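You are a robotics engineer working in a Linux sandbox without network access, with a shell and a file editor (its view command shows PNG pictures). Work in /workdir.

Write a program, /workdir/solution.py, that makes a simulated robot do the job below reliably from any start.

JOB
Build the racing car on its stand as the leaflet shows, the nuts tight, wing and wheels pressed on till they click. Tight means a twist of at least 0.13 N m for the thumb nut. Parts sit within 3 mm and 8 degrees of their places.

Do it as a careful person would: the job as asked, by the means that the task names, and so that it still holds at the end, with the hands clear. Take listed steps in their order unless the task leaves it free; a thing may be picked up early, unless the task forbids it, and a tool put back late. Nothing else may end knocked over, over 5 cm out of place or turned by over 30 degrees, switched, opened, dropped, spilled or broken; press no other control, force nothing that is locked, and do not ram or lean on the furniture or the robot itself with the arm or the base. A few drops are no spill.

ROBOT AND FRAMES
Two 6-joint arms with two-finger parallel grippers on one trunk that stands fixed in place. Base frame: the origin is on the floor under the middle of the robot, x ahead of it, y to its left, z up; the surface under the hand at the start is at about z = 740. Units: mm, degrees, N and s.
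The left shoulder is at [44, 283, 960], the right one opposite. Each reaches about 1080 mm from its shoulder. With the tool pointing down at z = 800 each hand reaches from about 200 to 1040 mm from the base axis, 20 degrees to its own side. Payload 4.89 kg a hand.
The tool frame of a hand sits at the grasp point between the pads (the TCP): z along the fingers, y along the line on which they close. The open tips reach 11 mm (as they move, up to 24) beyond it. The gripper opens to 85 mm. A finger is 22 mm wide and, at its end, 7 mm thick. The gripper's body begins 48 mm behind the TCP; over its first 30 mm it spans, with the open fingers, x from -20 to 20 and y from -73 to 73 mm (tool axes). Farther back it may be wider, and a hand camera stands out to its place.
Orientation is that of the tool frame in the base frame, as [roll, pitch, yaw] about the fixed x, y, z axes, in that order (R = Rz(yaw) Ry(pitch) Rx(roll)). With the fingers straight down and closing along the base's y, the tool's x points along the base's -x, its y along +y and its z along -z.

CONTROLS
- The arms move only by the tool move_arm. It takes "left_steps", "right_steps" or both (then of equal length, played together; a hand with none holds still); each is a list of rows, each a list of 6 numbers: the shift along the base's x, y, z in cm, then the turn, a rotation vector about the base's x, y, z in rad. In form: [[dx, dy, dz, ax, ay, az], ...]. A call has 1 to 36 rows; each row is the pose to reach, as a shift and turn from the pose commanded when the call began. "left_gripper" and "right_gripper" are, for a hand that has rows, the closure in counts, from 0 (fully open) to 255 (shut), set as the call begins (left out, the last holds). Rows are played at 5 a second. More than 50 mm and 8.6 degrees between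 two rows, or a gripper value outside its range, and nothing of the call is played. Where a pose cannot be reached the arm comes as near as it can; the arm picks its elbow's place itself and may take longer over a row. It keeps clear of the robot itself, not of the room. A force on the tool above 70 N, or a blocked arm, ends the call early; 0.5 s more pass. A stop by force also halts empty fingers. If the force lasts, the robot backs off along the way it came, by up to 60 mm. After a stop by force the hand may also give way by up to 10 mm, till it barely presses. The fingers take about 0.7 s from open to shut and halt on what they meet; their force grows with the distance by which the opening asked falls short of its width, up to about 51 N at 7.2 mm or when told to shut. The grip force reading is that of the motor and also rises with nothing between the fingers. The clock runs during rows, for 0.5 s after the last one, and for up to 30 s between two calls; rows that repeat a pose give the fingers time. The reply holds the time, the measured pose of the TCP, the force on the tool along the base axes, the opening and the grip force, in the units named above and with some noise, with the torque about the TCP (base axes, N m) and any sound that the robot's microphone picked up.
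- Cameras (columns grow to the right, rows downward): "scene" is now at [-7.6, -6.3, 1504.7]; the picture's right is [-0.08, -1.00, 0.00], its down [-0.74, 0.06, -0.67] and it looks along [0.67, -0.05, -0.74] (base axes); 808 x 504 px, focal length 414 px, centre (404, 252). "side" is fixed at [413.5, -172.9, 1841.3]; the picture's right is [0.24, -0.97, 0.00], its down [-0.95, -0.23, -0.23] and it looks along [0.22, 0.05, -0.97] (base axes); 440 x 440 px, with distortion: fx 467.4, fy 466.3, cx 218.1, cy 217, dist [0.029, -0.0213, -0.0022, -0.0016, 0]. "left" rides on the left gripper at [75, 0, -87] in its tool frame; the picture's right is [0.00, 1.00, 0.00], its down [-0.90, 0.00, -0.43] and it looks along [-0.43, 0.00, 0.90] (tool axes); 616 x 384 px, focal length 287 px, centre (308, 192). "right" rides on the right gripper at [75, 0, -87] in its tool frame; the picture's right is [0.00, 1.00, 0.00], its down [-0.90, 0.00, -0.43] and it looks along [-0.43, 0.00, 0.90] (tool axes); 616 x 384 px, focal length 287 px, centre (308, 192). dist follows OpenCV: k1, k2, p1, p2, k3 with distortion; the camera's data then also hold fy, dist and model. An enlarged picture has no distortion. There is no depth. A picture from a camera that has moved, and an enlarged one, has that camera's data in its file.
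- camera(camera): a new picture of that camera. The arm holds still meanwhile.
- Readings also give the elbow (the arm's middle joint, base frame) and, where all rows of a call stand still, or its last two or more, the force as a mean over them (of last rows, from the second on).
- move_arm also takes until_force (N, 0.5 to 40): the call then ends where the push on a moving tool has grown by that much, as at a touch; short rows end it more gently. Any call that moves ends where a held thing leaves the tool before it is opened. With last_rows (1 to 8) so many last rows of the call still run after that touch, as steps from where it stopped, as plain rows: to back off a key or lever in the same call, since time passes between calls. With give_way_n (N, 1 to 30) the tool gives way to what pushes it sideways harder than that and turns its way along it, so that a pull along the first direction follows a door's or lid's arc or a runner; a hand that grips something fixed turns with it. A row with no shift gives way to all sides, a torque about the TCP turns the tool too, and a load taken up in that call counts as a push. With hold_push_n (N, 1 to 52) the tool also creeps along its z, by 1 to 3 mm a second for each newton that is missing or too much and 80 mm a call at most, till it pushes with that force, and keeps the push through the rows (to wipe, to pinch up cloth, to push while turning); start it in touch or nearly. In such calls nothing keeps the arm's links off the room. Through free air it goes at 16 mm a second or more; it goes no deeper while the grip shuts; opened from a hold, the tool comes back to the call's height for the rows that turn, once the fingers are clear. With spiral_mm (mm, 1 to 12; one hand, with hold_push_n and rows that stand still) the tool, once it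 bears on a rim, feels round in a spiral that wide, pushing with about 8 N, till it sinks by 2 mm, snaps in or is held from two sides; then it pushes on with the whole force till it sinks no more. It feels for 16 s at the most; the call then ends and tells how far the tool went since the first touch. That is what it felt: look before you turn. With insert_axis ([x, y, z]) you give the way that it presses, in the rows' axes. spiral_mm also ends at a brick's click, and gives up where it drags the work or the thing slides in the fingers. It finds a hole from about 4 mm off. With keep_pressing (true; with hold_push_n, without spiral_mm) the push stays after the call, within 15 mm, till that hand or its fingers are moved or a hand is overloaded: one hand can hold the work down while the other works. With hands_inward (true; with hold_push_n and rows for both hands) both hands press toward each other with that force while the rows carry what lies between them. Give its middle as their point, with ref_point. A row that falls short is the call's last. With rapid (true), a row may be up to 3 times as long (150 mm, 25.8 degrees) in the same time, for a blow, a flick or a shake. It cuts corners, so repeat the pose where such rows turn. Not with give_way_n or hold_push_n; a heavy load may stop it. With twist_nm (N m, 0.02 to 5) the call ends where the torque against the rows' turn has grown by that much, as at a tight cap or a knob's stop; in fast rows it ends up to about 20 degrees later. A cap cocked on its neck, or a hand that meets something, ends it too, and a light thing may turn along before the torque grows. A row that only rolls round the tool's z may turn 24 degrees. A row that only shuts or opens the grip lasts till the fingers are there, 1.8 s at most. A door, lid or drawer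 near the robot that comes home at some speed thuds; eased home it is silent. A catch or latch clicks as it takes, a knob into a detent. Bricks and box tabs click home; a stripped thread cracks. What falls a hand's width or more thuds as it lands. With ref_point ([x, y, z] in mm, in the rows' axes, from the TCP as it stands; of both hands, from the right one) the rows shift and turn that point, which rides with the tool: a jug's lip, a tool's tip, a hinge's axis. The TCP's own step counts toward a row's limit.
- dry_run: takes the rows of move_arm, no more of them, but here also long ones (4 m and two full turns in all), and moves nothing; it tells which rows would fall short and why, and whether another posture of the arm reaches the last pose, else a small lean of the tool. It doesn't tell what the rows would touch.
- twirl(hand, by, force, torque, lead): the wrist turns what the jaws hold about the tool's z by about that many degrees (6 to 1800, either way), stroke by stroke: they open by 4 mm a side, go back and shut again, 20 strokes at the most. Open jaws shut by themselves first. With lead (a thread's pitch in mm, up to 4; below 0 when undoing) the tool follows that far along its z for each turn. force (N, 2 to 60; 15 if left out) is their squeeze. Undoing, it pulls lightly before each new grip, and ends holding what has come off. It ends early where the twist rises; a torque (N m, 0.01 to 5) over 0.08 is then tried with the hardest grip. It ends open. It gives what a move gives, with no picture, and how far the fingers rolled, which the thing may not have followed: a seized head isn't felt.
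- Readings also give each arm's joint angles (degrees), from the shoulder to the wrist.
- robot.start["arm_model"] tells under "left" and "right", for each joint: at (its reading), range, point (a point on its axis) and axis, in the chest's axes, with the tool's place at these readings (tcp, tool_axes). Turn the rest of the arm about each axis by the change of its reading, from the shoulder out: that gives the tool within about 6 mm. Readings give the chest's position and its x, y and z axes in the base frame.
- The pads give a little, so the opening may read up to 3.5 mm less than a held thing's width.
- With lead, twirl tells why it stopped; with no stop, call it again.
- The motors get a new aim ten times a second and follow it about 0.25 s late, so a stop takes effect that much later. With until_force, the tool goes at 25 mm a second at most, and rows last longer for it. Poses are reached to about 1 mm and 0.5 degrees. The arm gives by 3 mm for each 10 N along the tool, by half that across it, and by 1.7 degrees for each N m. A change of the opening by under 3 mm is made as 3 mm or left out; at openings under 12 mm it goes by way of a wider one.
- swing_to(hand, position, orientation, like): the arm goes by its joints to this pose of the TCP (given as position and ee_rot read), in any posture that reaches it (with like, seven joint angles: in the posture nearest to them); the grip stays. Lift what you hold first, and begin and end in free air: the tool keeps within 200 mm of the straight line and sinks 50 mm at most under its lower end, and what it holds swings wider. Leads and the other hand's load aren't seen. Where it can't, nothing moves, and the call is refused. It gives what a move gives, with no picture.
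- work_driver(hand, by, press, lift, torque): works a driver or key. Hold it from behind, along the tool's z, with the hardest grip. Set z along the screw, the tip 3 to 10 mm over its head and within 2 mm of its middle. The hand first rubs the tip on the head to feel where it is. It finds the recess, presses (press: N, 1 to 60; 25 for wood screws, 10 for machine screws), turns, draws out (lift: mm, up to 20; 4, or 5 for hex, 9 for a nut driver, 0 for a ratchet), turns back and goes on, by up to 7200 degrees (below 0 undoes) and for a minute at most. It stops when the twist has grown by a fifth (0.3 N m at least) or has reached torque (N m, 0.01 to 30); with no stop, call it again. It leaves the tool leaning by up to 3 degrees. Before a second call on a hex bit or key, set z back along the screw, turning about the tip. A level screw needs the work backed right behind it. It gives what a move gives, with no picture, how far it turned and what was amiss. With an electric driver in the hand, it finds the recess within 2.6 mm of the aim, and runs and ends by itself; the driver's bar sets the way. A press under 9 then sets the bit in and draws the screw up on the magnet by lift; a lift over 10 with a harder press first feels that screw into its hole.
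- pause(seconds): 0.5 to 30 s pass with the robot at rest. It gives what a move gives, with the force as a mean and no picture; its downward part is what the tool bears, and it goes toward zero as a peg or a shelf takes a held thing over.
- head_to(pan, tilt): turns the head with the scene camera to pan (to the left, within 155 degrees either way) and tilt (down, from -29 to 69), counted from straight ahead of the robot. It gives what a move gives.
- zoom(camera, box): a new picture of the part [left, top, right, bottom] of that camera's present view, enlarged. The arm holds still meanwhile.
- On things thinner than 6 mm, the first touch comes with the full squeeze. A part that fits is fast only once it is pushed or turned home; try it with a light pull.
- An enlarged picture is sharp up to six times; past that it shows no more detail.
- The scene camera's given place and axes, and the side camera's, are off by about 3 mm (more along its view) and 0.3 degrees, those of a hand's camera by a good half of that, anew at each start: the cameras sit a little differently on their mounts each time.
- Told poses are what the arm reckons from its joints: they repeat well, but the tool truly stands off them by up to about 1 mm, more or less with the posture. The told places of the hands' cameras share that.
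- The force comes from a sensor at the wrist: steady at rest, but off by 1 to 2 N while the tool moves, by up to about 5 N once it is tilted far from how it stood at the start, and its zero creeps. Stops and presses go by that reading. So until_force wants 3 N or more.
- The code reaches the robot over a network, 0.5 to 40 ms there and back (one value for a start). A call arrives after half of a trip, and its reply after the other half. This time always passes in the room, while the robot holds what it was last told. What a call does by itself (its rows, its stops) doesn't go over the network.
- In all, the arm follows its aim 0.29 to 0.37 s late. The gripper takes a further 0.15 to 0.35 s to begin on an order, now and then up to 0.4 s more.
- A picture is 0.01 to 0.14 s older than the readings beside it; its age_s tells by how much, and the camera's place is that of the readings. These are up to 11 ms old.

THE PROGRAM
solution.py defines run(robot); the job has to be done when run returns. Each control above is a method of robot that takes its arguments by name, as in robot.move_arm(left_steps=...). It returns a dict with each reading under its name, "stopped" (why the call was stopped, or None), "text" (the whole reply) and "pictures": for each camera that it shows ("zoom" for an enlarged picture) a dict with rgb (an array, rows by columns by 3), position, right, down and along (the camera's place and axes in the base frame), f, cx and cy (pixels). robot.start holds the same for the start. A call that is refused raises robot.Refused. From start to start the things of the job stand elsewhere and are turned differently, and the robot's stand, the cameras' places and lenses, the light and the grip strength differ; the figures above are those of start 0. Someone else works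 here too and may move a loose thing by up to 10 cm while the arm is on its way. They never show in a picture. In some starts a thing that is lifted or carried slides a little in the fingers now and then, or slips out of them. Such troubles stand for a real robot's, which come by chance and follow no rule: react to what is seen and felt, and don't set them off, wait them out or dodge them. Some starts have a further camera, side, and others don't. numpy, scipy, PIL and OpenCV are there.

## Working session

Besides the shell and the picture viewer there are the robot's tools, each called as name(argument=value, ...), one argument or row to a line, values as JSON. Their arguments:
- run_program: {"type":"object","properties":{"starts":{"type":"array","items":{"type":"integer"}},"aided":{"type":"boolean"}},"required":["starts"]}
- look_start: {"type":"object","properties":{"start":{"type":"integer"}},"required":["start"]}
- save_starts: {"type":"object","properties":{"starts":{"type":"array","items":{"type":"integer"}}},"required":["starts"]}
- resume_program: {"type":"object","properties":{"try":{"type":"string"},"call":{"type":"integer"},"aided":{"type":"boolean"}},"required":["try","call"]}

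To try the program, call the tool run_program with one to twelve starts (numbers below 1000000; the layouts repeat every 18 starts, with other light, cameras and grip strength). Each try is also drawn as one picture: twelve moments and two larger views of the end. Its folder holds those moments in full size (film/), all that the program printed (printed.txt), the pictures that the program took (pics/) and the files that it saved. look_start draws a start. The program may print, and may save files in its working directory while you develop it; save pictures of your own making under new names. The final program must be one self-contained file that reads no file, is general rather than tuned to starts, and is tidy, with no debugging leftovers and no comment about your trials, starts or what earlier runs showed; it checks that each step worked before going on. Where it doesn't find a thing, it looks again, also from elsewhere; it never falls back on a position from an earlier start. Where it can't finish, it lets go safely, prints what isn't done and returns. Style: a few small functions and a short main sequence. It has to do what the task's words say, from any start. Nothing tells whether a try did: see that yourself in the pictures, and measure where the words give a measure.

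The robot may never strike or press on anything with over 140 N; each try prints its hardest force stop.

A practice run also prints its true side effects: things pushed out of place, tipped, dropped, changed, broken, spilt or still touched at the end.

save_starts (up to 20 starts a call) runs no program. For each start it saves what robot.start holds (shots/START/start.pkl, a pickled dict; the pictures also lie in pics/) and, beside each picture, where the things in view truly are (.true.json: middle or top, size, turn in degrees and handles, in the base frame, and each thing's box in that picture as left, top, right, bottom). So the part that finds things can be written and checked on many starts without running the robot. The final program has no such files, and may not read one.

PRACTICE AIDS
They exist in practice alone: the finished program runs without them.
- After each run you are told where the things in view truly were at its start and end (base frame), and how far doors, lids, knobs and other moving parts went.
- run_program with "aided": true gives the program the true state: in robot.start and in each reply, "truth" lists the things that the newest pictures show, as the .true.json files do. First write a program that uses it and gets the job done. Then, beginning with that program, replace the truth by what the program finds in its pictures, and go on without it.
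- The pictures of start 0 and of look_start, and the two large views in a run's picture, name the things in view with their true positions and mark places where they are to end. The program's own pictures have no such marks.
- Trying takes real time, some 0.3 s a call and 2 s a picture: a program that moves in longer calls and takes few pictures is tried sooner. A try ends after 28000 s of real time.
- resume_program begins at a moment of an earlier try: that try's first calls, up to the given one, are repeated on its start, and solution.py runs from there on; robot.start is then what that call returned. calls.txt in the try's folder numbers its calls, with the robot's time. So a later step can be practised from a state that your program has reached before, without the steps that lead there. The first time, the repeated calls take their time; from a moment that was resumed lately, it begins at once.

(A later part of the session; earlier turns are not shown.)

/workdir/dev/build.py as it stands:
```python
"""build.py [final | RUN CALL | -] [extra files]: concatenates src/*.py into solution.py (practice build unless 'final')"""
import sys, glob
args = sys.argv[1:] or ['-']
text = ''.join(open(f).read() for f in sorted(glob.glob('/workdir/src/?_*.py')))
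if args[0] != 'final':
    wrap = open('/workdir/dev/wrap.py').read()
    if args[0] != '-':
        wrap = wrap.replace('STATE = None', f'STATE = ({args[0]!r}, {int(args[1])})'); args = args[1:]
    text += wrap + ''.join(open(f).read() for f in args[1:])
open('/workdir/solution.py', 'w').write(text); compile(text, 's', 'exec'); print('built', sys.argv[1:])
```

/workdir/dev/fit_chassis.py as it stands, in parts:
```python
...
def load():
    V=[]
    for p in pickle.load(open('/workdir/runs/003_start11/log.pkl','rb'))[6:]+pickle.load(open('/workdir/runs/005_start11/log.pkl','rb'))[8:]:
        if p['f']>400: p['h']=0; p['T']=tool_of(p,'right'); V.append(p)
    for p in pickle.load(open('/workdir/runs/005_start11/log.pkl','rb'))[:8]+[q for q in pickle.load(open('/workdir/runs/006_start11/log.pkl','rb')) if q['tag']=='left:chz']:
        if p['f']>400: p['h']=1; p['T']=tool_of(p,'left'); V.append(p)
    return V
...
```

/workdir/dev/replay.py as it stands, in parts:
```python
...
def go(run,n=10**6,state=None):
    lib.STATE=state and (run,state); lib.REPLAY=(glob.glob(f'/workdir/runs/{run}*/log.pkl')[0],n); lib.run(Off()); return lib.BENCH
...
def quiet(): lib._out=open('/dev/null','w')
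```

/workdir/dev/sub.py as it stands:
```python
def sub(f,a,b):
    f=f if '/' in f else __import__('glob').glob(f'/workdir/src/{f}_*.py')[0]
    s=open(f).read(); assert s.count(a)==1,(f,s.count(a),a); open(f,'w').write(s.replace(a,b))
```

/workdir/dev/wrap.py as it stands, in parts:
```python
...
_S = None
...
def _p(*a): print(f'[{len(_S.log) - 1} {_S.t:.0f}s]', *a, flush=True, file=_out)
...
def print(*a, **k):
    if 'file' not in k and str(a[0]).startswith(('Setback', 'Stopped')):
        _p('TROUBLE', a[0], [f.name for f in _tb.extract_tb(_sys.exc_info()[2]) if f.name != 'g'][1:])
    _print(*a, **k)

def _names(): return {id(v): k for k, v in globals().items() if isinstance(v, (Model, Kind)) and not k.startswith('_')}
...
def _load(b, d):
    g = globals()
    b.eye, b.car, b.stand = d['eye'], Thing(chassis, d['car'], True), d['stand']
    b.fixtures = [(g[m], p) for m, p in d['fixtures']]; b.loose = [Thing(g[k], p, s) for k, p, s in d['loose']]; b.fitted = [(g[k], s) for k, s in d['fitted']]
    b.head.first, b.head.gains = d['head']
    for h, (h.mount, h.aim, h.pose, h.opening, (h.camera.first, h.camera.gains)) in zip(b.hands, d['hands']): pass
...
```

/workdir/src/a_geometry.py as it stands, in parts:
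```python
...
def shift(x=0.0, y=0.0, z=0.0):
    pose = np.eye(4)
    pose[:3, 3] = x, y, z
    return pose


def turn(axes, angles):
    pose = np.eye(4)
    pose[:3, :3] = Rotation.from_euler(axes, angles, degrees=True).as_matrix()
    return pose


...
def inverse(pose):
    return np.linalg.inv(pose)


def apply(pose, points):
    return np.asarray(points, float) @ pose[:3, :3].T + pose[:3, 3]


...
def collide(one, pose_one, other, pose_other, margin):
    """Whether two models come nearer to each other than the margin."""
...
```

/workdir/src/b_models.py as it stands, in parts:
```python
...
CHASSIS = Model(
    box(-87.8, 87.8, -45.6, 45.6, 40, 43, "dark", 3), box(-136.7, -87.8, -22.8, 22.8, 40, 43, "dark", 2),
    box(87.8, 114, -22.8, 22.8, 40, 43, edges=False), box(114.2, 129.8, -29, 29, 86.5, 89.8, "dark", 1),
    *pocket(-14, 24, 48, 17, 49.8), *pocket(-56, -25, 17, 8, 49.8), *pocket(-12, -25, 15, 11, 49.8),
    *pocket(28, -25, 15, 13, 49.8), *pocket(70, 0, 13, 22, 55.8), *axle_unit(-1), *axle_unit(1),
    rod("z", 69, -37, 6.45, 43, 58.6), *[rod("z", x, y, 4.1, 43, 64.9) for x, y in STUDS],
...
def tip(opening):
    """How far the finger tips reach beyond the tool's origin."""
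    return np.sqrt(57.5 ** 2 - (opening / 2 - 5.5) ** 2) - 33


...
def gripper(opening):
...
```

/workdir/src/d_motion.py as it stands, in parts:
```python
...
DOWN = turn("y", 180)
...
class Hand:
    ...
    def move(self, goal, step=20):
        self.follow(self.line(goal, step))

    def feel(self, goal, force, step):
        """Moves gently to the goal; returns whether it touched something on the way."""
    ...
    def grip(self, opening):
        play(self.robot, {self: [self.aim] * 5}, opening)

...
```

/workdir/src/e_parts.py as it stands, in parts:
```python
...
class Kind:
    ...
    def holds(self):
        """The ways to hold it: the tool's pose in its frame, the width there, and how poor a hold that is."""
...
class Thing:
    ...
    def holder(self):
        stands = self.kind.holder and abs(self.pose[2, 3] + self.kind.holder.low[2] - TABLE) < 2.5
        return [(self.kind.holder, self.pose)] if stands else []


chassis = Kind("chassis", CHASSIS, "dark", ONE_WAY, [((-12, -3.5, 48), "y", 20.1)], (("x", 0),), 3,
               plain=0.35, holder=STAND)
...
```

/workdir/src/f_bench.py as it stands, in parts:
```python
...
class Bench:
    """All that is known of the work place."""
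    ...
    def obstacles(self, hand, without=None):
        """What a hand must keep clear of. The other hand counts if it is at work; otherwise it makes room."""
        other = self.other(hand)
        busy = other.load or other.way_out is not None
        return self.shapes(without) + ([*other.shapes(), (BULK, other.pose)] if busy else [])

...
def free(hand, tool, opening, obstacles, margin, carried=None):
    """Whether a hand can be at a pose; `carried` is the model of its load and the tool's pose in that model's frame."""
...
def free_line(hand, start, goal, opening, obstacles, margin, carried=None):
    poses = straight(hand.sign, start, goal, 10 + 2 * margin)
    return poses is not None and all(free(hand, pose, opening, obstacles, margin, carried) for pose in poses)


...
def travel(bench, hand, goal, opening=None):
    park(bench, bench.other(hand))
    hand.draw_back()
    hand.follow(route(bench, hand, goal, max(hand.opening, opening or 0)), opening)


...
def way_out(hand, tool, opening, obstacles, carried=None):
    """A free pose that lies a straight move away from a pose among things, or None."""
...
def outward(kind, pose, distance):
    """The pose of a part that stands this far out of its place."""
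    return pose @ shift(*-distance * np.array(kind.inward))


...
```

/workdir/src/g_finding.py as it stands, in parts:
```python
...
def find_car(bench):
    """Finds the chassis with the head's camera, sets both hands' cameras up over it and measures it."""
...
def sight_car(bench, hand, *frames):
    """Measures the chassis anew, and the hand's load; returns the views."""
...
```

```bash
cd /workdir/dev && cat > /tmp/t58b.py <<'EOF'
from replay import *
import lib,pickle
d=pickle.load(open('/tmp/b58.pkl','rb'))
class R: 
    start=pickle.load(open('/workdir/shots/4/start.pkl','rb'))
b=Bench(R); lib._load(b,d)
h=b.hands[0]; hold,w,_=chassis.holds[0]
ob=b.obstacles(h,b.car); names=lib._names()
pose=b.stand; end=pose@hold; hover=outward(chassis,pose,chassis.travel+12)@hold
print(free(h,end,w+4,ob,1.5), way_out(h,end,w+4,ob) is not None, free_line(h,hover,shift(z=30)@hover,w,ob,1.5,(CHASSIS,hold)))
for m,p in ob:
    if collide(CHASSIS,hover@inverse(hold),m,p,1.5): print(names[id(m)],p[:3,3])
EOF
OMP_NUM_THREADS=1 PYTHONPATH=.:$PYTHONPATH timeout 550 python3 /tmp/t58b.py 2>&1 | tail -50
```

```text
False True True
```

```bash
cd /workdir/dev && cat >> /tmp/t58b.py <<'EOF'
for m,p in ob:
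    if collide(gripper(round(w+4)),end,m,p,1.5): print('g',names[id(m)],p[:3,3])
print(apply(inverse(b.stand)@end,(0,0,tip(w+4))), w, tip(w), tip(w+4))
EOF
OMP_NUM_THREADS=1 PYTHONPATH=.:$PYTHONPATH timeout 550 python3 /tmp/t58b.py 2>&1 | tail -50
```

```text
False True True
g STAND [764.26  56.3  741.84]
[-12.    -3.5   44.69] 20.1 24.319695567928484 24.125716625701948
```

```bash
cd /workdir/dev && python3 - <<'EOF'
from sub import sub
sub('h','''    bench.fixtures += thing.holder()
    bench.loose = [other for other in bench.loose if other is not thing]
''','''    if thing is not bench.car:
        bench.fixtures += thing.holder()
        bench.loose.remove(thing)
''')
EOF
grep -n "bumper\|bump " ../runs/047_start54/log.txt | cut -c1-170; cat pic.py; cat ../runs/048*/log.txt | cut -c1-200 | tail -20
```

```text
12:[37 49s] spot bumper [[685.0, -236.0, 740.0, 169.0]] 2.9s
16:[49 89s] confirm bumper 0 True 0.90 v1 [ 683.1 -236.7  740.   169.2] moved [2.2 0.2] true-est [-0.1 -0.3 -0.2] yaw -101.0 tilt 0
169:[464 1063s] plan bumper seat ('right', 0, 0, array([ -0. , -43.5,   9.5]), array([588., -92., 783.,   1.])) 0.5s
170:[468 1074s] last look bumper True 0.83 [0.4 0. ] true-est [ 0.  -0.7 -0.2] yaw -101.0 tilt 0
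171:[472 1082s] picked bumper 20.0
176:[485 1097s]   bump 396 0.80 [ 0.13  0.14 -0.83]
177:[485 1097s] SEAT bumper True 3 0.74 [ 0.1  0.2 -0.5 -0.1  0.  -0.8] true-est [ 0.3 -0.1 -0.4] yaw -90.0 tilt 0
276:[788 1475s]   bump 305 0.75 [ 0.3   0.22 -1.14]
292:[839 1548s]   bump 323 0.75 [ 0.16 -0.48 -0.84]
"""pic.py RUN COLS SCALE n1 n2 ...: the logged pictures of these calls"""
import sys,pickle,glob,cv2,numpy as np
L=pickle.load(open(glob.glob(f'/workdir/runs/{sys.argv[1]}*/log.pkl')[0],'rb')); ims=[]; s=float(sys.argv[3]); c=int(sys.argv[2])
for n in map(int,sys.argv[4:]):
    while not L[n][2]['pictures']: n-=1
    p=list(L[n][2]['pictures'].values())[0]; im=cv2.imdecode(np.frombuffer(p['rgb'],np.uint8),1)[...,::-1]
    im=cv2.resize(((im/255.)**.7*255).astype(np.uint8),(int(616*s),int(384*s)),interpolation=cv2.INTER_AREA); cv2.putText(im,str(n),(3,14),0,.5,(0,255,255),1); ims.append(im)
while len(ims)%c: ims.append(ims[0]*0)
cv2.imwrite('/tmp/a.png',np.vstack([np.hstack(ims[k:k+c]) for k in range(0,len(ims),c)]))
[58 80s] PROBE -43.5 72 w 19.5 at [-123.4   -42.96   96.25] F [-1.5 -0.6 -0.3] moved 3.4 contact of finger face at -117.1
[61 82s]   car right [ 9.17  0.39  0.34  0.01  0.01 -0.28] 0.69
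[61 82s] Traceback (most recent call last):
  File "solution.py", line 1859, in run
    try: _run(_S)
         ~~~~^^^^
  File "solution.py", line 1878, in _run
    travel(bench, hand, tool(-132, y, 115), 20); reset(); hand.move(tool(-132, y, 115)); hand.grip(20.4); a = where(); up = hand.aim
                                                 ~~~~~^^
  File "solution.py", line 1874, in reset
    travel(bench, hand, tool(150, 0, 130, 0), 0); hand.move(tool(150, 0, 82, 0)); d = (inverse(bench.stand) @ bench.car.pose)[0, 3]
    ~~~~~~^^^^^^^^^^^^^^^^^^^^^^^^^^^^^^^^^^^^^^
  File "solution.py", line 1022, in travel
    hand.follow(route(bench, hand, goal, max(hand.opening, opening or 0)), opening)
                ~~~~~^^^^^^^^^^^^^^^^^^^^^^^^^^^^^^^^^^^^^^^^^^^^^^^^^^^^
  File "solution.py", line 1009, in route
    raise Trouble(f"the {hand.side} arm finds no free way")
<run_path>.Trouble: the right arm finds no free way

[61 82s] END real 66 cpu 6
```

```bash
cd /workdir/dev && python3 pic.py 047_start54 2 1.3 477 478 484 485 && ls ../runs/048*/pics | head -30
```

```text
000_left.json
000_left.png
000_right.json
000_right.png
000_scene.json
000_scene.png
000_side.json
000_side.png
004_scene.json
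004_scene.png
008_left.json
008_left.png
011_zoom.json
011_zoom.png
015_zoom.json
015_zoom.png
018_zoom.json
018_zoom.png
021_left.json
021_left.png
026_right.json
026_right.png
029_zoom.json
029_zoom.png
033_zoom.json
033_zoom.png
036_zoom.json
036_zoom.png
039_right.json
039_right.png
```

View /tmp/a.png

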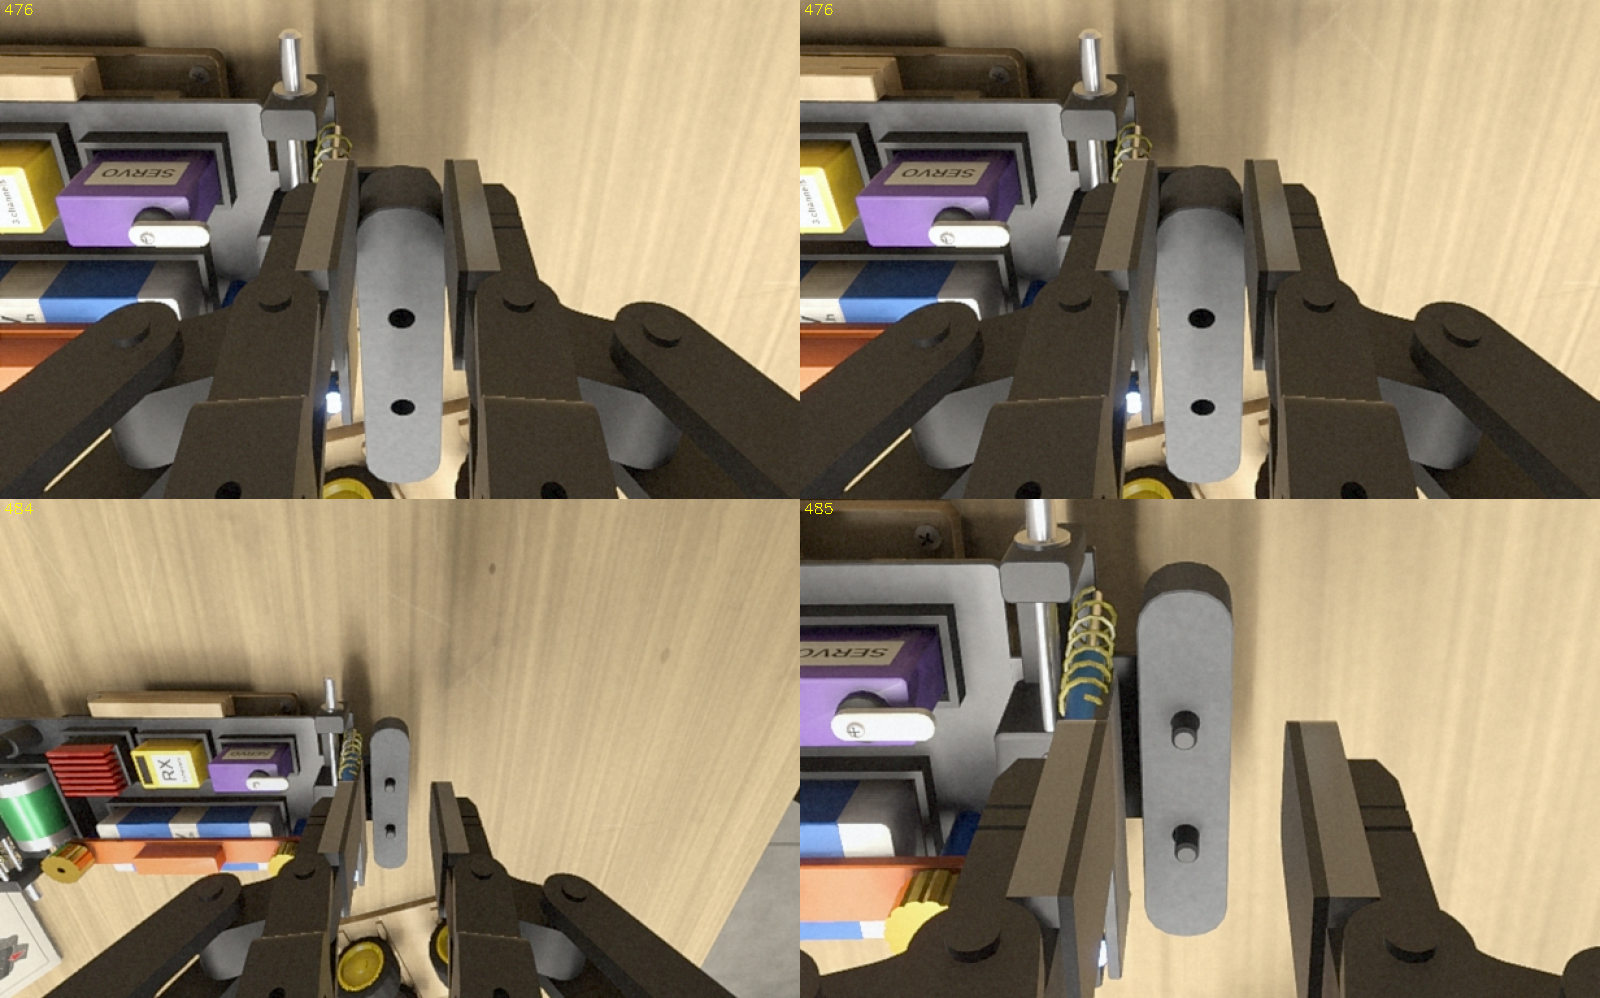

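```bash
cd /workdir/dev && cat > xprobe.py <<'EOF'

# ---- experiment: what does a finger behind the bumper touch
def _run(robot):
    bench = Bench(robot); find_car(bench); hand = bench.hands[1]
    def tool(x, y, z, w=20, lean=0): return bench.car.pose @ shift(x, y, z) @ turn('x', lean) @ turn('z', -90) @ DOWN @ shift(z=-tip(w))
    def where():
        sight_car(bench, hand, None); return (inverse(bench.stand) @ bench.car.pose)[0, 3]
    def reset():
        if where() > 5:
            hold = chassis.holds[0][0]
            hand.move(shift(z=60) @ hand.aim); hand.grip(28); hand.move(shift(z=80) @ bench.car.pose @ hold); hand.feel(bench.car.pose @ hold, 5, 4); hand.grip(0)
            hand.move(bench.stand @ shift(-5) @ hold, 2); hand.grip(26); hand.move(shift(z=90) @ hand.aim); bench.car.pose = bench.stand @ shift(-5)
            hand.move(tool(-132, -43.5, 150)); where()
    travel(bench, hand, tool(-132, -43.5, 115), 20)
    for y, z, lean in ((-43.5, 69, 0), (-43.5, 72, 0), (-43.5, 75, 0), (-43.5, 80, 0), (-46, 69, 0), (-46, 72, 0), (-48.5, 69, 0), (-48.5, 72, 0), (-48.5, 65, 0), (-53, 69, 0), (-43.5, 65, 0),
                       (-39, 72, 30), (-39, 68, 30), (-39, 72, 45), (-39, 68, 45), (-39, 64, 45)):
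        reset(); hand.move(tool(-132, y, 115, lean=lean)); hand.grip(20.4); a = where(); up = hand.aim
        t = hand.feel(tool(-132, y, z, lean=lean), 5, 4); far = tool(-122, y, z, lean=lean); hand.move(far, 1); x = apply(inverse(bench.car.pose) @ hand.pose, (0, 0, tip(20))); f = hand.force
        hand.move(tool(-132, y, z, lean=lean)); hand.move(up); b = where()
        _p('PROBE', y, z, lean, t, 'w', hand.opening, 'at', x, 'F', f, 'moved', round(b - a, 1), 'contact of finger face at', round(x[0] + hand.opening / 2 - (b - a), 1))
EOF
python3 - <<'EOF'
from lib import *
print((turn('z',-90)@DOWN).round(), (turn('x',30)@turn('z',-90)@DOWN).round(2))
EOF
python3 build.py - xprobe.py
```

```text
[[-0.  1.  0.  0.]
 [ 1.  0. -0.  0.]
 [-0.  0. -1.  0.]
 [ 0.  0.  0.  1.]] [[-0.    1.    0.    0.  ]
 [ 0.87  0.    0.5   0.  ]
 [ 0.5   0.   -0.87  0.  ]
 [ 0.    0.    0.    1.  ]]
built ['-', 'xprobe.py']
```

run_program(
  starts=[9],
  aided=true,
)

```text
start 9: the program ran to its end; ended at 367 s after 258 calls; force stops 0; side effects: none; picture: runs/049_start9/film.png
truly, at the start (base frame, mm): car battery middle [634.0, 350.0, 751.0], turned -84.0 degrees; finned controller middle [666.0, -203.0, 751.0], turned 9.0 degrees; small receiver middle [722.0, -176.0, 749.0], turned -61.0 degrees; steering servo middle [559.0, -96.0, 757.0], turned 177.0 degrees; car motor middle [570.0, -3.0, 753.0], turned -84.0 degrees; battery strap middle [775.0, 267.0, 747.0], turned -154.0 degrees; front bumper middle [577.0, -286.0, 748.0], turned -22.0 degrees; aerial tube middle [699.0, -279.0, 808.0], turned -77.0 degrees; racing wheel middle [586.0, 262.0, 776.0], turned -1.0 degrees; racing wheel middle [586.0, 194.0, 776.0], turned 180.0 degrees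; racing wheel middle [670.0, 261.0, 776.0], turned -1.0 degrees; racing wheel middle [670.0, 193.0, 776.0], turned 180.0 degrees; thumb nut middle [649.0, -76.0, 746.0], turned -154.0 degrees; thumb nut middle [845.0, -260.0, 746.0], turned -74.0 degrees; rear wing middle [767.0, -83.0, 750.0], turned -24.0 degrees; wheel board middle [627.0, 228.0, 746.0], turned -91.0 degrees
truly, at the end (base frame, mm): car battery middle [634.0, 350.0, 751.0], turned -84.0 degrees; finned controller middle [666.0, -203.0, 751.0], turned 9.0 degrees; small receiver middle [722.0, -176.0, 749.0], turned -61.0 degrees; steering servo middle [559.0, -96.0, 757.0], turned 177.0 degrees; car motor middle [570.0, -3.0, 753.0], turned -84.0 degrees; battery strap middle [775.0, 267.0, 747.0], turned -154.0 degrees; front bumper middle [577.0, -286.0, 748.0], turned -22.0 degrees; aerial tube middle [699.0, -279.0, 808.0], turned -77.0 degrees; racing wheel middle [586.0, 262.0, 776.0], turned -1.0 degrees; racing wheel middle [586.0, 194.0, 776.0], turned 180.0 degrees; racing wheel middle [670.0, 261.0, 776.0], turned -1.0 degrees; racing wheel middle [670.0, 193.0, 776.0], turned 180.0 degrees; thumb nut middle [649.0, -76.0, 746.0], turned -154.0 degrees; thumb nut middle [845.0, -260.0, 746.0], turned -74.0 degrees; rear wing middle [767.0, -83.0, 750.0], turned -24.0 degrees; car chassis middle [721.0, 10.0, 811.0], turned -90.0 degrees
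truly, parts that move: brown mailer right front ear turns from 90 (shut) to 0 (open) degrees: -0 at the start, -0 to -0 on the way, -0 at the end
```

```bash
cd /workdir && grep "PROBE\|Trace\|Error\|Trouble" runs/049*/log.txt | sed 's/  */ /g' | cut -c1-200
```

```text
[45 64s] PROBE -43.5 69 0 False w 20.1 at [-122.2 -43.37 69.14] F [-0.7 -0.3 0.7] moved 1.2 contact of finger face at -113.4
[68 104s] PROBE -43.5 72 0 False w 20.4 at [-122.19 -43.12 72.23] F [-1.3 -0.6 0.3] moved 0.6 contact of finger face at -112.6
[80 119s] PROBE -43.5 75 0 False w 20.4 at [-122.32 -43.85 74.96] F [-0.5 -0.7 0.4] moved -0.2 contact of finger face at -111.9
[92 133s] PROBE -43.5 80 0 False w 20.4 at [-121.8 -43.45 79.6 ] F [ 0.1 -0.1 0. ] moved 0.2 contact of finger face at -111.8
[104 148s] PROBE -46 69 0 False w 20.4 at [-122.06 -46.41 69.34] F [-0.3 -1. 0. ] moved 1.8 contact of finger face at -113.7
[116 163s] PROBE -46 72 0 False w 20.4 at [-121.72 -46.32 72.06] F [-0.3 0. -0.3] moved 0.3 contact of finger face at -111.8
[128 178s] PROBE -48.5 69 0 False w 20.4 at [-121.91 -47.89 69.1 ] F [-0.2 0.3 -0.2] moved -0.4 contact of finger face at -111.3
[140 193s] PROBE -48.5 72 0 False w 20.4 at [-121.55 -48.27 72.18] F [-0.2 -0.2 -0.2] moved 0.3 contact of finger face at -111.6
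[152 208s] PROBE -48.5 65 0 False w 20.4 at [-122.08 -48.47 65.38] F [-1. -0.6 0.4] moved 0.8 contact of finger face at -112.7
[164 224s] PROBE -53 69 0 False w 20.4 at [-121.98 -52.76 68.96] F [ 0.2 -0.1 -0.2] moved -0.2 contact of finger face at -111.6
[176 239s] PROBE -43.5 65 0 False w 20.4 at [-122.12 -43.69 64.53] F [-1.2 -0.8 0.1] moved 1.8 contact of finger face at -113.7
[199 280s] PROBE -39 72 30 False w 20.4 at [-122.07 -38.46 71.81] F [1.6 0.1 1.4] moved 3.8 contact of finger face at -115.7
[211 295s] PROBE -39 68 30 False w 20.4 at [-121.81 -38.75 68.01] F [2.1 0.1 1.7] moved 4.4 contact of finger face at -116.1
[234 337s] PROBE -39 72 45 False w 20.4 at [-122.06 -39.07 72.07] F [ 3.2 -0.2 3.1] moved 2.0 contact of finger face at -113.9
[246 352s] PROBE -39 68 45 False w 20.4 at [-122.25 -39.84 67.98] F [ 2.8 -0.8 3.9] moved 2.8 contact of finger face at -114.9
[258 367s] PROBE -39 64 45 False w 20.4 at [-122.01 -39.88 64.24] F [2.5 0.6 5.5] moved 2.4 contact of finger face at -114.2
```

```bash
cd /workdir/dev && cat tcalls.py; python3 tcalls.py 048 34 61 right "car chassis" | cut -c1-220; echo; python3 tcalls.py 049 34 46 right "car chassis" | cut -c1-220
```

```text
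"""tcalls.py RUN a b side name...: calls with truth"""
import sys,pickle,glob,numpy as np
L=pickle.load(open(glob.glob(f'/workdir/runs/{sys.argv[1]}*/log.pkl')[0],'rb')); s=sys.argv[4]
for n in range(int(sys.argv[2]),int(sys.argv[3])+1):
    name,a,r=L[n]
    T=[(t['name'].split()[-1],[int(x) for x in t['centre']],int(t['yaw']),t.get('tilt')) for t in r.get('truth') or [] if any(w in t['name'] for w in sys.argv[5:])]
    print(n,name[:4],r.get('t'),len(a.get(s+'_steps',[])),a.get(s+'_gripper'),r.get(s+'_position'),r.get(s+'_contact_force'),r.get(s+'_opening'),r.get('heard') or '',(r.get('stopped') or '')[:30],T)
34 paus 50.2 0 None [585.9, -33.9, 879.6] [0.3, -0.1, 0.1] 19.5   [('chassis', [714, 10, 811], -90, 0)]
35 came None 0 None None None None   [('chassis', [714, 10, 811], -90, 0)]
36 move 51.5 2 None [585.9, -33.9, 879.6] [0.4, 0.0, 0.2] 19.5   [('chassis', [714, 10, 811], -90, 0)]
37 move 53.2 5 194 [585.9, -33.9, 879.6] [0.3, 0.0, 0.1] 19.5   [('chassis', [714, 10, 811], -90, 0)]
38 paus 54.2 0 None [586.0, -33.9, 879.6] [0.3, -0.2, 0.3] 19.5   [('chassis', [714, 10, 811], -90, 0)]
39 came None 0 None None None None   [('chassis', [714, 10, 811], -90, 0)]
40 move 57.4 12 None [585.5, -33.4, 833.7] [0.1, 0.0, 0.5] 19.5   [('chassis', [714, 10, 811], -90, 0)]
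41 move 60.3 11 None [594.7, -33.6, 833.9] [-0.9, 0.4, -0.3] 19.5   [('chassis', [719, 10, 811], -89, 0)]
42 move 61.4 2 None [585.7, -33.2, 833.7] [0.4, 0.0, -0.6] 19.5   [('chassis', [719, 10, 811], -89, 0)]
43 move 63.0 4 None [585.3, -33.4, 879.2] [0.2, 0.0, -0.1] 19.5   [('chassis', [719, 10, 811], -89, 0)]
44 paus 64.0 0 None [585.3, -33.4, 879.1] [0.1, 0.1, -0.2] 19.5   [('chassis', [719, 10, 811], -89, 0)]
45 came None 0 None None None None   [('chassis', [719, 10, 811], -89, 0)]
46 move 65.4 3 195 [592.1, -35.0, 879.8] [-0.7, 0.3, -0.1] 19.5   [('chassis', [719, 10, 811], -89, 0)]
47 paus 66.4 0 None [592.0, -35.0, 879.8] [-0.6, 0.5, -0.2] 19.5   [('chassis', [719, 10, 811], -89, 0)]
48 came None 0 None None None None   [('chassis', [719, 10, 811], -89, 0)]
49 move 67.7 2 None [592.0, -35.0, 879.8] [-0.8, 0.4, -0.3] 19.5   [('chassis', [719, 10, 811], -89, 0)]
50 move 69.4 5 194 [592.0, -35.0, 879.8] [-0.5, 0.5, -0.4] 19.5   [('chassis', [719, 10, 811], -89, 0)]
51 paus 70.4 0 None [592.0, -35.0, 879.8] [-0.7, 0.4, -0.1] 19.5   [('chassis', [719, 10, 811], -89, 0)]
52 came None 0 None None None None   [('chassis', [719, 10, 811], -89, 0)]
53 move 73.4 11 None [592.1, -35.2, 837.0] [0.2, 0.1, 0.4] 19.5   [('chassis', [719, 10, 811], -89, 0)]
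54 move 76.3 11 None [600.7, -34.7, 836.6] [-1.5, -0.6, -0.3] 19.5   [('chassis', [723, 10, 811], -90, 0)]
55 move 77.5 2 None [592.5, -35.3, 836.9] [1.0, 0.2, 0.0] 19.5   [('chassis', [723, 10, 811], -90, 0)]
56 move 79.0 4 None [592.0, -35.6, 880.0] [-0.1, -0.2, -0.2] 19.5   [('chassis', [723, 10, 811], -90, 0)]
57 paus 80.0 0 None [591.9, -35.6, 879.9] [-0.1, 0.1, -0.5] 19.5   [('chassis', [723, 10, 811], -90, 0)]
58 came None 0 None None None None   [('chassis', [723, 10, 811], -90, 0)]
59 move 81.4 3 195 [594.9, -32.4, 880.1] [-0.5, 0.1, 0.1] 19.5   [('chassis', [723, 10, 811], -90, 0)]
60 paus 82.4 0 None [594.9, -32.5, 880.2] [-0.1, -0.3, 0.2] 19.5   [('chassis', [723, 10, 811], -90, 0)]
61 came None 0 None None None None   [('chassis', [723, 10, 811], -90, 0)]

34 paus 50.0 0 None [586.3, -32.9, 879.3] [0.4, -0.2, 0.2] 20.1   [('chassis', [714, 10, 811], -90, 0)]
35 came None 0 None None None None   [('chassis', [714, 10, 811], -90, 0)]
36 move 51.2 2 None [586.3, -33.9, 879.4] [0.2, 0.4, 0.1] 20.1   [('chassis', [714, 10, 811], -90, 0)]
37 move 52.9 5 194 [586.3, -33.9, 879.4] [0.3, -0.1, -0.1] 20.1   [('chassis', [714, 10, 811], -90, 0)]
38 paus 54.0 0 None [586.3, -33.9, 879.4] [-0.1, 0.3, 0.3] 20.1   [('chassis', [714, 10, 811], -90, 0)]
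39 came None 0 None None None None   [('chassis', [714, 10, 811], -90, 0)]
40 move 57.2 12 None [585.8, -33.7, 833.5] [0.1, 0.3, 0.2] 20.1   [('chassis', [714, 10, 811], -90, 0)]
41 move 60.1 11 None [595.3, -33.7, 833.9] [-0.7, -0.3, 0.7] 20.1   [('chassis', [720, 10, 811], -90, 0)]
42 move 61.2 2 None [585.6, -34.2, 833.9] [0.6, -0.2, -0.4] 20.1   [('chassis', [720, 10, 811], -90, 0)]
43 move 62.7 4 None [585.6, -33.8, 879.7] [-0.1, 0.0, -0.2] 20.1   [('chassis', [720, 10, 811], -90, 0)]
44 paus 63.7 0 None [585.6, -33.7, 879.7] [-0.1, -0.1, -0.3] 20.1   [('chassis', [720, 10, 811], -90, 0)]
45 came None 0 None None None None   [('chassis', [720, 10, 811], -90, 0)]
46 paus 64.9 0 None [585.6, -33.7, 879.7] [0.0, 0.0, -0.1] 20.1   [('chassis', [720, 10, 811], -90, 0)]
```

```bash
cd /workdir/dev && cat > /tmp/p.py <<'EOF'
import pickle,glob,re,numpy as np
L=pickle.load(open(glob.glob('/workdir/runs/049*/log.pkl')[0],'rb'))
def cx(n): return [t['centre'] for t in L[n][2]['truth'] if t['name']=='car chassis'][0]
for l in open(glob.glob('/workdir/runs/049*/log.txt')[0]):
    n=int(l[1:].split()[0])
    if 'PROBE' in l:
        print(l.split('w ')[0], 'truth', cx(n-5)[0], cx(n-4)[0], cx(n)[0], 'tcp', L[n-4][2]['right_position'], L[n-4][2]['right_contact_force'])
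    elif '  car' in l: print('     ',re.sub(' +',' ',l.strip()), cx(n))
EOF
python3 /tmp/p.py | cut -c1-170; head -3 ../runs/049*/log.txt | cut -c1-200
```

```text
      [35 50s] car right [-0.06 -0.57 0.29 -0.01 0.01 -0.02] 0.74 [714.0, 10.0, 811.0]
      [39 54s] car right [-0.13 -0.49 0.45 -0.02 0.02 -0. ] 0.74 [714.0, 10.0, 811.0]
      [45 64s] car right [ 1.12 -0.09 0.82 -0.04 -0. -0.28] 0.45 [720.0, 10.0, 811.0]
[45 64s] PROBE -43.5 69 0 False  truth 714.0 720.0 720.0 tcp [595.3, -33.7, 833.9] [-0.7, -0.3, 0.7]
      [47 65s] car right [ 6.48 -0.17 0.44 -0.03 0.02 -0.38] 0.70 [720.0, 10.0, 811.0]
      [58 90s] car right [-5.07 -0.49 0.24 0. 0.01 -0.08] 0.70 [708.0, 10.0, 811.0]
      [62 94s] car right [-5.19 -0.38 0.09 0. 0.01 -0.11] 0.73 [708.0, 10.0, 811.0]
      [68 104s] car right [-4.6 -0.73 0.72 -0.02 -0.01 -0.68] 0.44 [714.0, 10.0, 811.0]
[68 104s] PROBE -43.5 72 0 False  truth 708.0 714.0 714.0 tcp [590.2, -33.2, 836.6] [-1.3, -0.6, 0.3]
      [70 105s] car right [ 0.69 -0.85 0.41 -0.03 0.01 -0.69] 0.71 [714.0, 10.0, 811.0]
      [74 109s] car right [ 1.03 -0.84 0.22 -0.04 0.02 -0.65] 0.72 [714.0, 10.0, 811.0]
      [80 119s] car right [ 0.83 -0.65 0.25 -0.04 0.02 -0.84] 0.74 [714.0, 10.0, 811.0]
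[80 119s] PROBE -43.5 75 0 False  truth 714.0 715.0 714.0 tcp [595.9, -33.2, 839.5] [-0.5, -0.7, 0.4]
      [82 120s] car right [ 0.81 -0.64 0.26 -0.05 0.02 -0.85] 0.74 [714.0, 10.0, 811.0]
      [86 124s] car right [ 0.64 -0.64 0.38 -0.05 0.02 -0.83] 0.73 [714.0, 10.0, 811.0]
      [92 133s] car right [ 0.82 -0.93 0.42 -0.05 0.02 -0.82] 0.74 [714.0, 10.0, 811.0]
[92 133s] PROBE -43.5 80 0 False  truth 714.0 714.0 714.0 tcp [595.9, -32.2, 844.3] [0.1, -0.1, 0.0]
      [94 135s] car right [ 0.8 -0.93 0.41 -0.05 0.02 -0.83] 0.74 [714.0, 10.0, 811.0]
      [98 139s] car right [ 0.96 -0.72 0.22 -0.05 0.02 -0.85] 0.73 [714.0, 10.0, 811.0]
      [104 148s] car right [ 2.79 -0.75 0.43 -0.06 0.02 -0.8 ] 0.73 [716.0, 10.0, 811.0]
[104 148s] PROBE -46 69 0 False  truth 714.0 716.0 716.0 tcp [595.9, -35.2, 833.9] [-0.3, -1.0, 0.0]
      [106 150s] car right [ 2.78 -0.76 0.43 -0.07 0.02 -0.8 ] 0.73 [716.0, 10.0, 811.0]
      [110 154s] car right [ 2.57 -0.71 0.27 -0.06 0.03 -0.81] 0.72 [716.0, 10.0, 811.0]
      [116 163s] car right [ 2.83 -0.59 0.42 -0.06 0.03 -0.85] 0.75 [716.0, 10.0, 811.0]
[116 163s] PROBE -46 72 0 False  truth 716.0 716.0 716.0 tcp [597.9, -35.2, 836.7] [-0.3, 0.0, -0.3]
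      [118 164s] car right [ 2.83 -0.62 0.41 -0.06 0.03 -0.86] 0.74 [716.0, 10.0, 811.0]
      [122 168s] car right [ 2.85 -0.72 0.42 -0.08 0.03 -0.88] 0.74 [716.0, 10.0, 811.0]
      [128 178s] car right [ 2.44 -0.61 0.29 -0.07 0.03 -0.82] 0.73 [716.0, 10.0, 811.0]
[128 178s] PROBE -48.5 69 0 False  truth 716.0 716.0 716.0 tcp [597.9, -36.6, 833.9] [-0.2, 0.3, -0.2]
      [130 180s] car right [ 2.46 -0.62 0.32 -0.07 0.03 -0.82] 0.73 [716.0, 10.0, 811.0]
      [134 184s] car right [ 2.45 -0.64 0.34 -0.07 0.03 -0.83] 0.73 [716.0, 10.0, 811.0]
      [140 193s] car right [ 2.72 -0.79 0.35 -0.08 0.03 -0.84] 0.73 [716.0, 10.0, 811.0]
[140 193s] PROBE -48.5 72 0 False  truth 716.0 716.0 716.0 tcp [597.9, -37.0, 836.9] [-0.2, -0.2, -0.2]
      [142 194s] car right [ 2.72 -0.8 0.42 -0.09 0.03 -0.85] 0.73 [716.0, 10.0, 811.0]
      [146 198s] car right [ 2.7 -0.8 0.43 -0.1 0.03 -0.85] 0.73 [716.0, 10.0, 811.0]
      [152 208s] car right [ 3.53 -0.77 0.44 -0.1 0.02 -0.38] 0.72 [717.0, 10.0, 811.0]
[152 208s] PROBE -48.5 65 0 False  truth 716.0 717.0 717.0 tcp [597.6, -37.3, 830.2] [-1.0, -0.6, 0.4]
      [154 210s] car right [ 3.54 -0.77 0.45 -0.1 0.02 -0.37] 0.72 [717.0, 10.0, 811.0]
      [158 214s] car right [ 3.65 -0.39 0.22 -0.11 0.03 -0.36] 0.72 [717.0, 10.0, 811.0]
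      [164 224s] car right [ 3.45 -0.49 0.39 -0.12 0.03 -0.36] 0.72 [717.0, 10.0, 811.0]
[164 224s] PROBE -53 69 0 False  truth 717.0 717.0 717.0 tcp [599.0, -42.2, 833.6] [0.2, -0.1, -0.2]
      [166 225s] car right [ 3.45 -0.5 0.39 -0.12 0.02 -0.36] 0.74 [717.0, 10.0, 811.0]
      [170 229s] car right [ 3.4 -0.44 0.27 -0.12 0.02 -0.36] 0.74 [717.0, 10.0, 811.0]
      [176 239s] car right [ 5.2 -0.5 0.69 -0.13 -0. 0.65] 0.45 [724.0, 10.0, 811.0]
[176 239s] PROBE -43.5 65 0 False  truth 717.0 724.0 724.0 tcp [598.7, -33.2, 829.2] [-1.2, -0.8, 0.1]
      [178 240s] car right [10.4 -0.51 0.43 -0.13 0.01 0.5 ] 0.72 [724.0, 10.0, 811.0]
      [189 266s] car right [-4.84 -0.32 0.28 0. -0. -0. ] 0.69 [709.0, 10.0, 811.0]
      [193 270s] car right [-4.69 -0.22 0.39 -0. -0. -0. ] 0.71 [709.0, 10.0, 811.0]
      [199 280s] car right [-0.87 -0.88 1.15 -0.01 -0.04 0.69] 0.40 [718.0, 10.0, 811.0]
[199 280s] PROBE -39 72 30 False  truth 709.0 718.0 718.0 tcp [590.9, -40.7, 833.2] [1.6, 0.1, 1.4]
      [201 281s] car right [ 4.63 -0.74 0.5 -0.01 -0.01 0.72] 0.71 [718.0, 10.0, 811.0]
      [205 285s] car right [ 4.74 -0.49 0.45 -0.01 0.01 0.72] 0.72 [718.0, 10.0, 811.0]
      [211 295s] car right [ 9.18 -0.85 1.11 -0.01 -0.04 0.7 ] 0.42 [728.0, 10.0, 811.0]
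[211 295s] PROBE -39 68 30 False  truth 718.0 728.0 728.0 tcp [601.2, -42.8, 829.5] [2.1, 0.1, 1.7]
      [213 296s] car right [14.82 -0.64 0.33 -0.02 -0.02 0.75] 0.69 [728.0, 10.0, 811.0]
      [224 322s] car right [-5.82 -0.4 0.23 -0.01 -0. 0.07] 0.70 [708.0, 10.0, 811.0]
      [228 327s] car right [-5.83 -0.07 -0.07 -0.02 0.01 0.07] 0.71 [708.0, 10.0, 811.0]
      [234 337s] car right [-3.79 -0.26 0.14 -0.04 0.01 -0.11] 0.71 [710.0, 10.0, 811.0]
[234 337s] PROBE -39 72 45 False  truth 708.0 710.0 710.0 tcp [589.9, -46.3, 829.2] [3.2, -0.2, 3.1]
      [236 338s] car right [-3.82 -0.29 0.25 -0.05 0.01 -0.12] 0.71 [710.0, 10.0, 811.0]
      [240 342s] car right [-3.61 -0.37 0.16 -0.06 0.03 -0.13] 0.71 [710.0, 10.0, 811.0]
      [246 352s] car right [-0.81 -0.79 0.03 -0.06 0.04 -0.8 ] 0.70 [713.0, 10.0, 811.0]
[246 352s] PROBE -39 68 45 False  truth 710.0 713.0 713.0 tcp [591.8, -46.9, 825.4] [2.8, -0.8, 3.9]
      [248 353s] car right [-0.8 -0.79 0.01 -0.07 0.04 -0.81] 0.70 [713.0, 10.0, 811.0]
      [252 357s] car right [-0.88 -0.67 0.04 -0.07 0.05 -0.8 ] 0.72 [713.0, 10.0, 811.0]
      [258 367s] car right [ 1.51 -0.42 0.87 -0.07 0. -0.01] 0.41 [721.0, 10.0, 811.0]
[258 367s] PROBE -39 64 45 False  truth 713.0 721.0 721.0 tcp [594.0, -45.8, 821.6] [2.5, 0.6, 5.5]
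[32 45s] car [717.8   9.9 739.9  -0.1] leaflet y -1.0 [array([ 0.2 ,  2.3 ,  2.86,  0.03,  0.07, -0.21]), array([ 0.98, -0.35,  1.4 ,  0.07,  0.04,  0.03])]
[35 50s]   car right [-0.06 -0.57  0.29 -0.01  0.01 -0.02] 0.74
[39 54s]   car right [-0.13 -0.49  0.45 -0.02  0.02 -0.  ] 0.74
```

```bash
cd /workdir
cat runs/047_*/log.txt | grep "  car " | awk '{print $NF}' | sort -n | awk '{a[int($1*20)]++} END {for (k=0;k<20;k++) if (a[k]) print k/20, a[k]}'; grep "  car " runs/047_*/log.txt | awk '$NF<0.52' | sed 's/  */ /g' | head -40
```

```text
0.45 5
0.5 10
0.55 59
0.6 109
0.65 57
0.7 21
runs/047_start55/log.txt:[758 1510s] car right [ 5.53 -0.05 0.61 -0.09 0.16 0.83] 0.51
runs/047_start55/log.txt:[938 1783s] car right [ 4.64 -0.76 1.23 -0.06 0.14 0.22] 0.47
runs/047_start59/log.txt:[412 972s] car right [-2.91 1.01 0.11 0.07 -0.06 0.71] 0.45
runs/047_start59/log.txt:[459 1035s] car right [-4.68 0.17 0.71 0.06 -0.05 0.39] 0.46
runs/047_start60/log.txt:[498 1099s] car right [-2.26 0.02 0.61 0.11 0.01 -0.46] 0.49
runs/047_start60/log.txt:[634 1309s] car right [-1.36 -0.58 0.06 0.12 0.05 -0.5 ] 0.47
```

```bash
cd /workdir/dev && cat > t_car.py <<'EOF'
"""collects the views of sight_car from a replay"""
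from replay import *
import lib,pickle
quiet(); names=lib._names(); out=[]
_sc=lib.sight_car
def sc(bench,hand,*f):
    prior=bench.car.pose; r=_sc(bench,hand,*f)
    if hand.load is not bench.car and np.random.rand()<0.6:
        out.append((len(lib._S.log)-1,[(np.float16(v.rgb),v.focal,v.centre,v.pose,[(names.get(id(m),m),p) for m,p in v.blockers]) for v in r],prior,bench.car.pose))
    return r
lib.sight_car=sc
go(sys.argv[1],state=int(sys.argv[2]))
pickle.dump(out,open(f'/tmp/car_{sys.argv[1]}.pkl','wb')); print(len(out))
EOF
grep -m1 STATE ../runs/047_start54/log.txt ../runs/047_start60/log.txt ../runs/047_start59/log.txt
```

```text
../runs/047_start54/log.txt:[215 355s] STATE 0
../runs/047_start60/log.txt:[214 364s] STATE 0
../runs/047_start59/log.txt:[183 302s] STATE 0
```

```bash
cd /workdir/dev && export OMP_NUM_THREADS=1; (time python3 t_car.py 047_start60 214) 2>&1 | tail -5 & (time python3 t_car.py 047_start59 183) 2>&1 | tail -5; wait; ls -la /tmp/car_*
```

```text
24

real	0m28.129s
user	0m27.063s
sys	0m0.726s
18

real	0m28.573s
user	0m27.580s
sys	0m0.608s
-rw-r--r-- 1 agent agent 67531686 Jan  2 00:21 /tmp/car_047_start59.pkl
-rw-r--r-- 1 agent agent 48960482 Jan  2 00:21 /tmp/car_047_start60.pkl
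```

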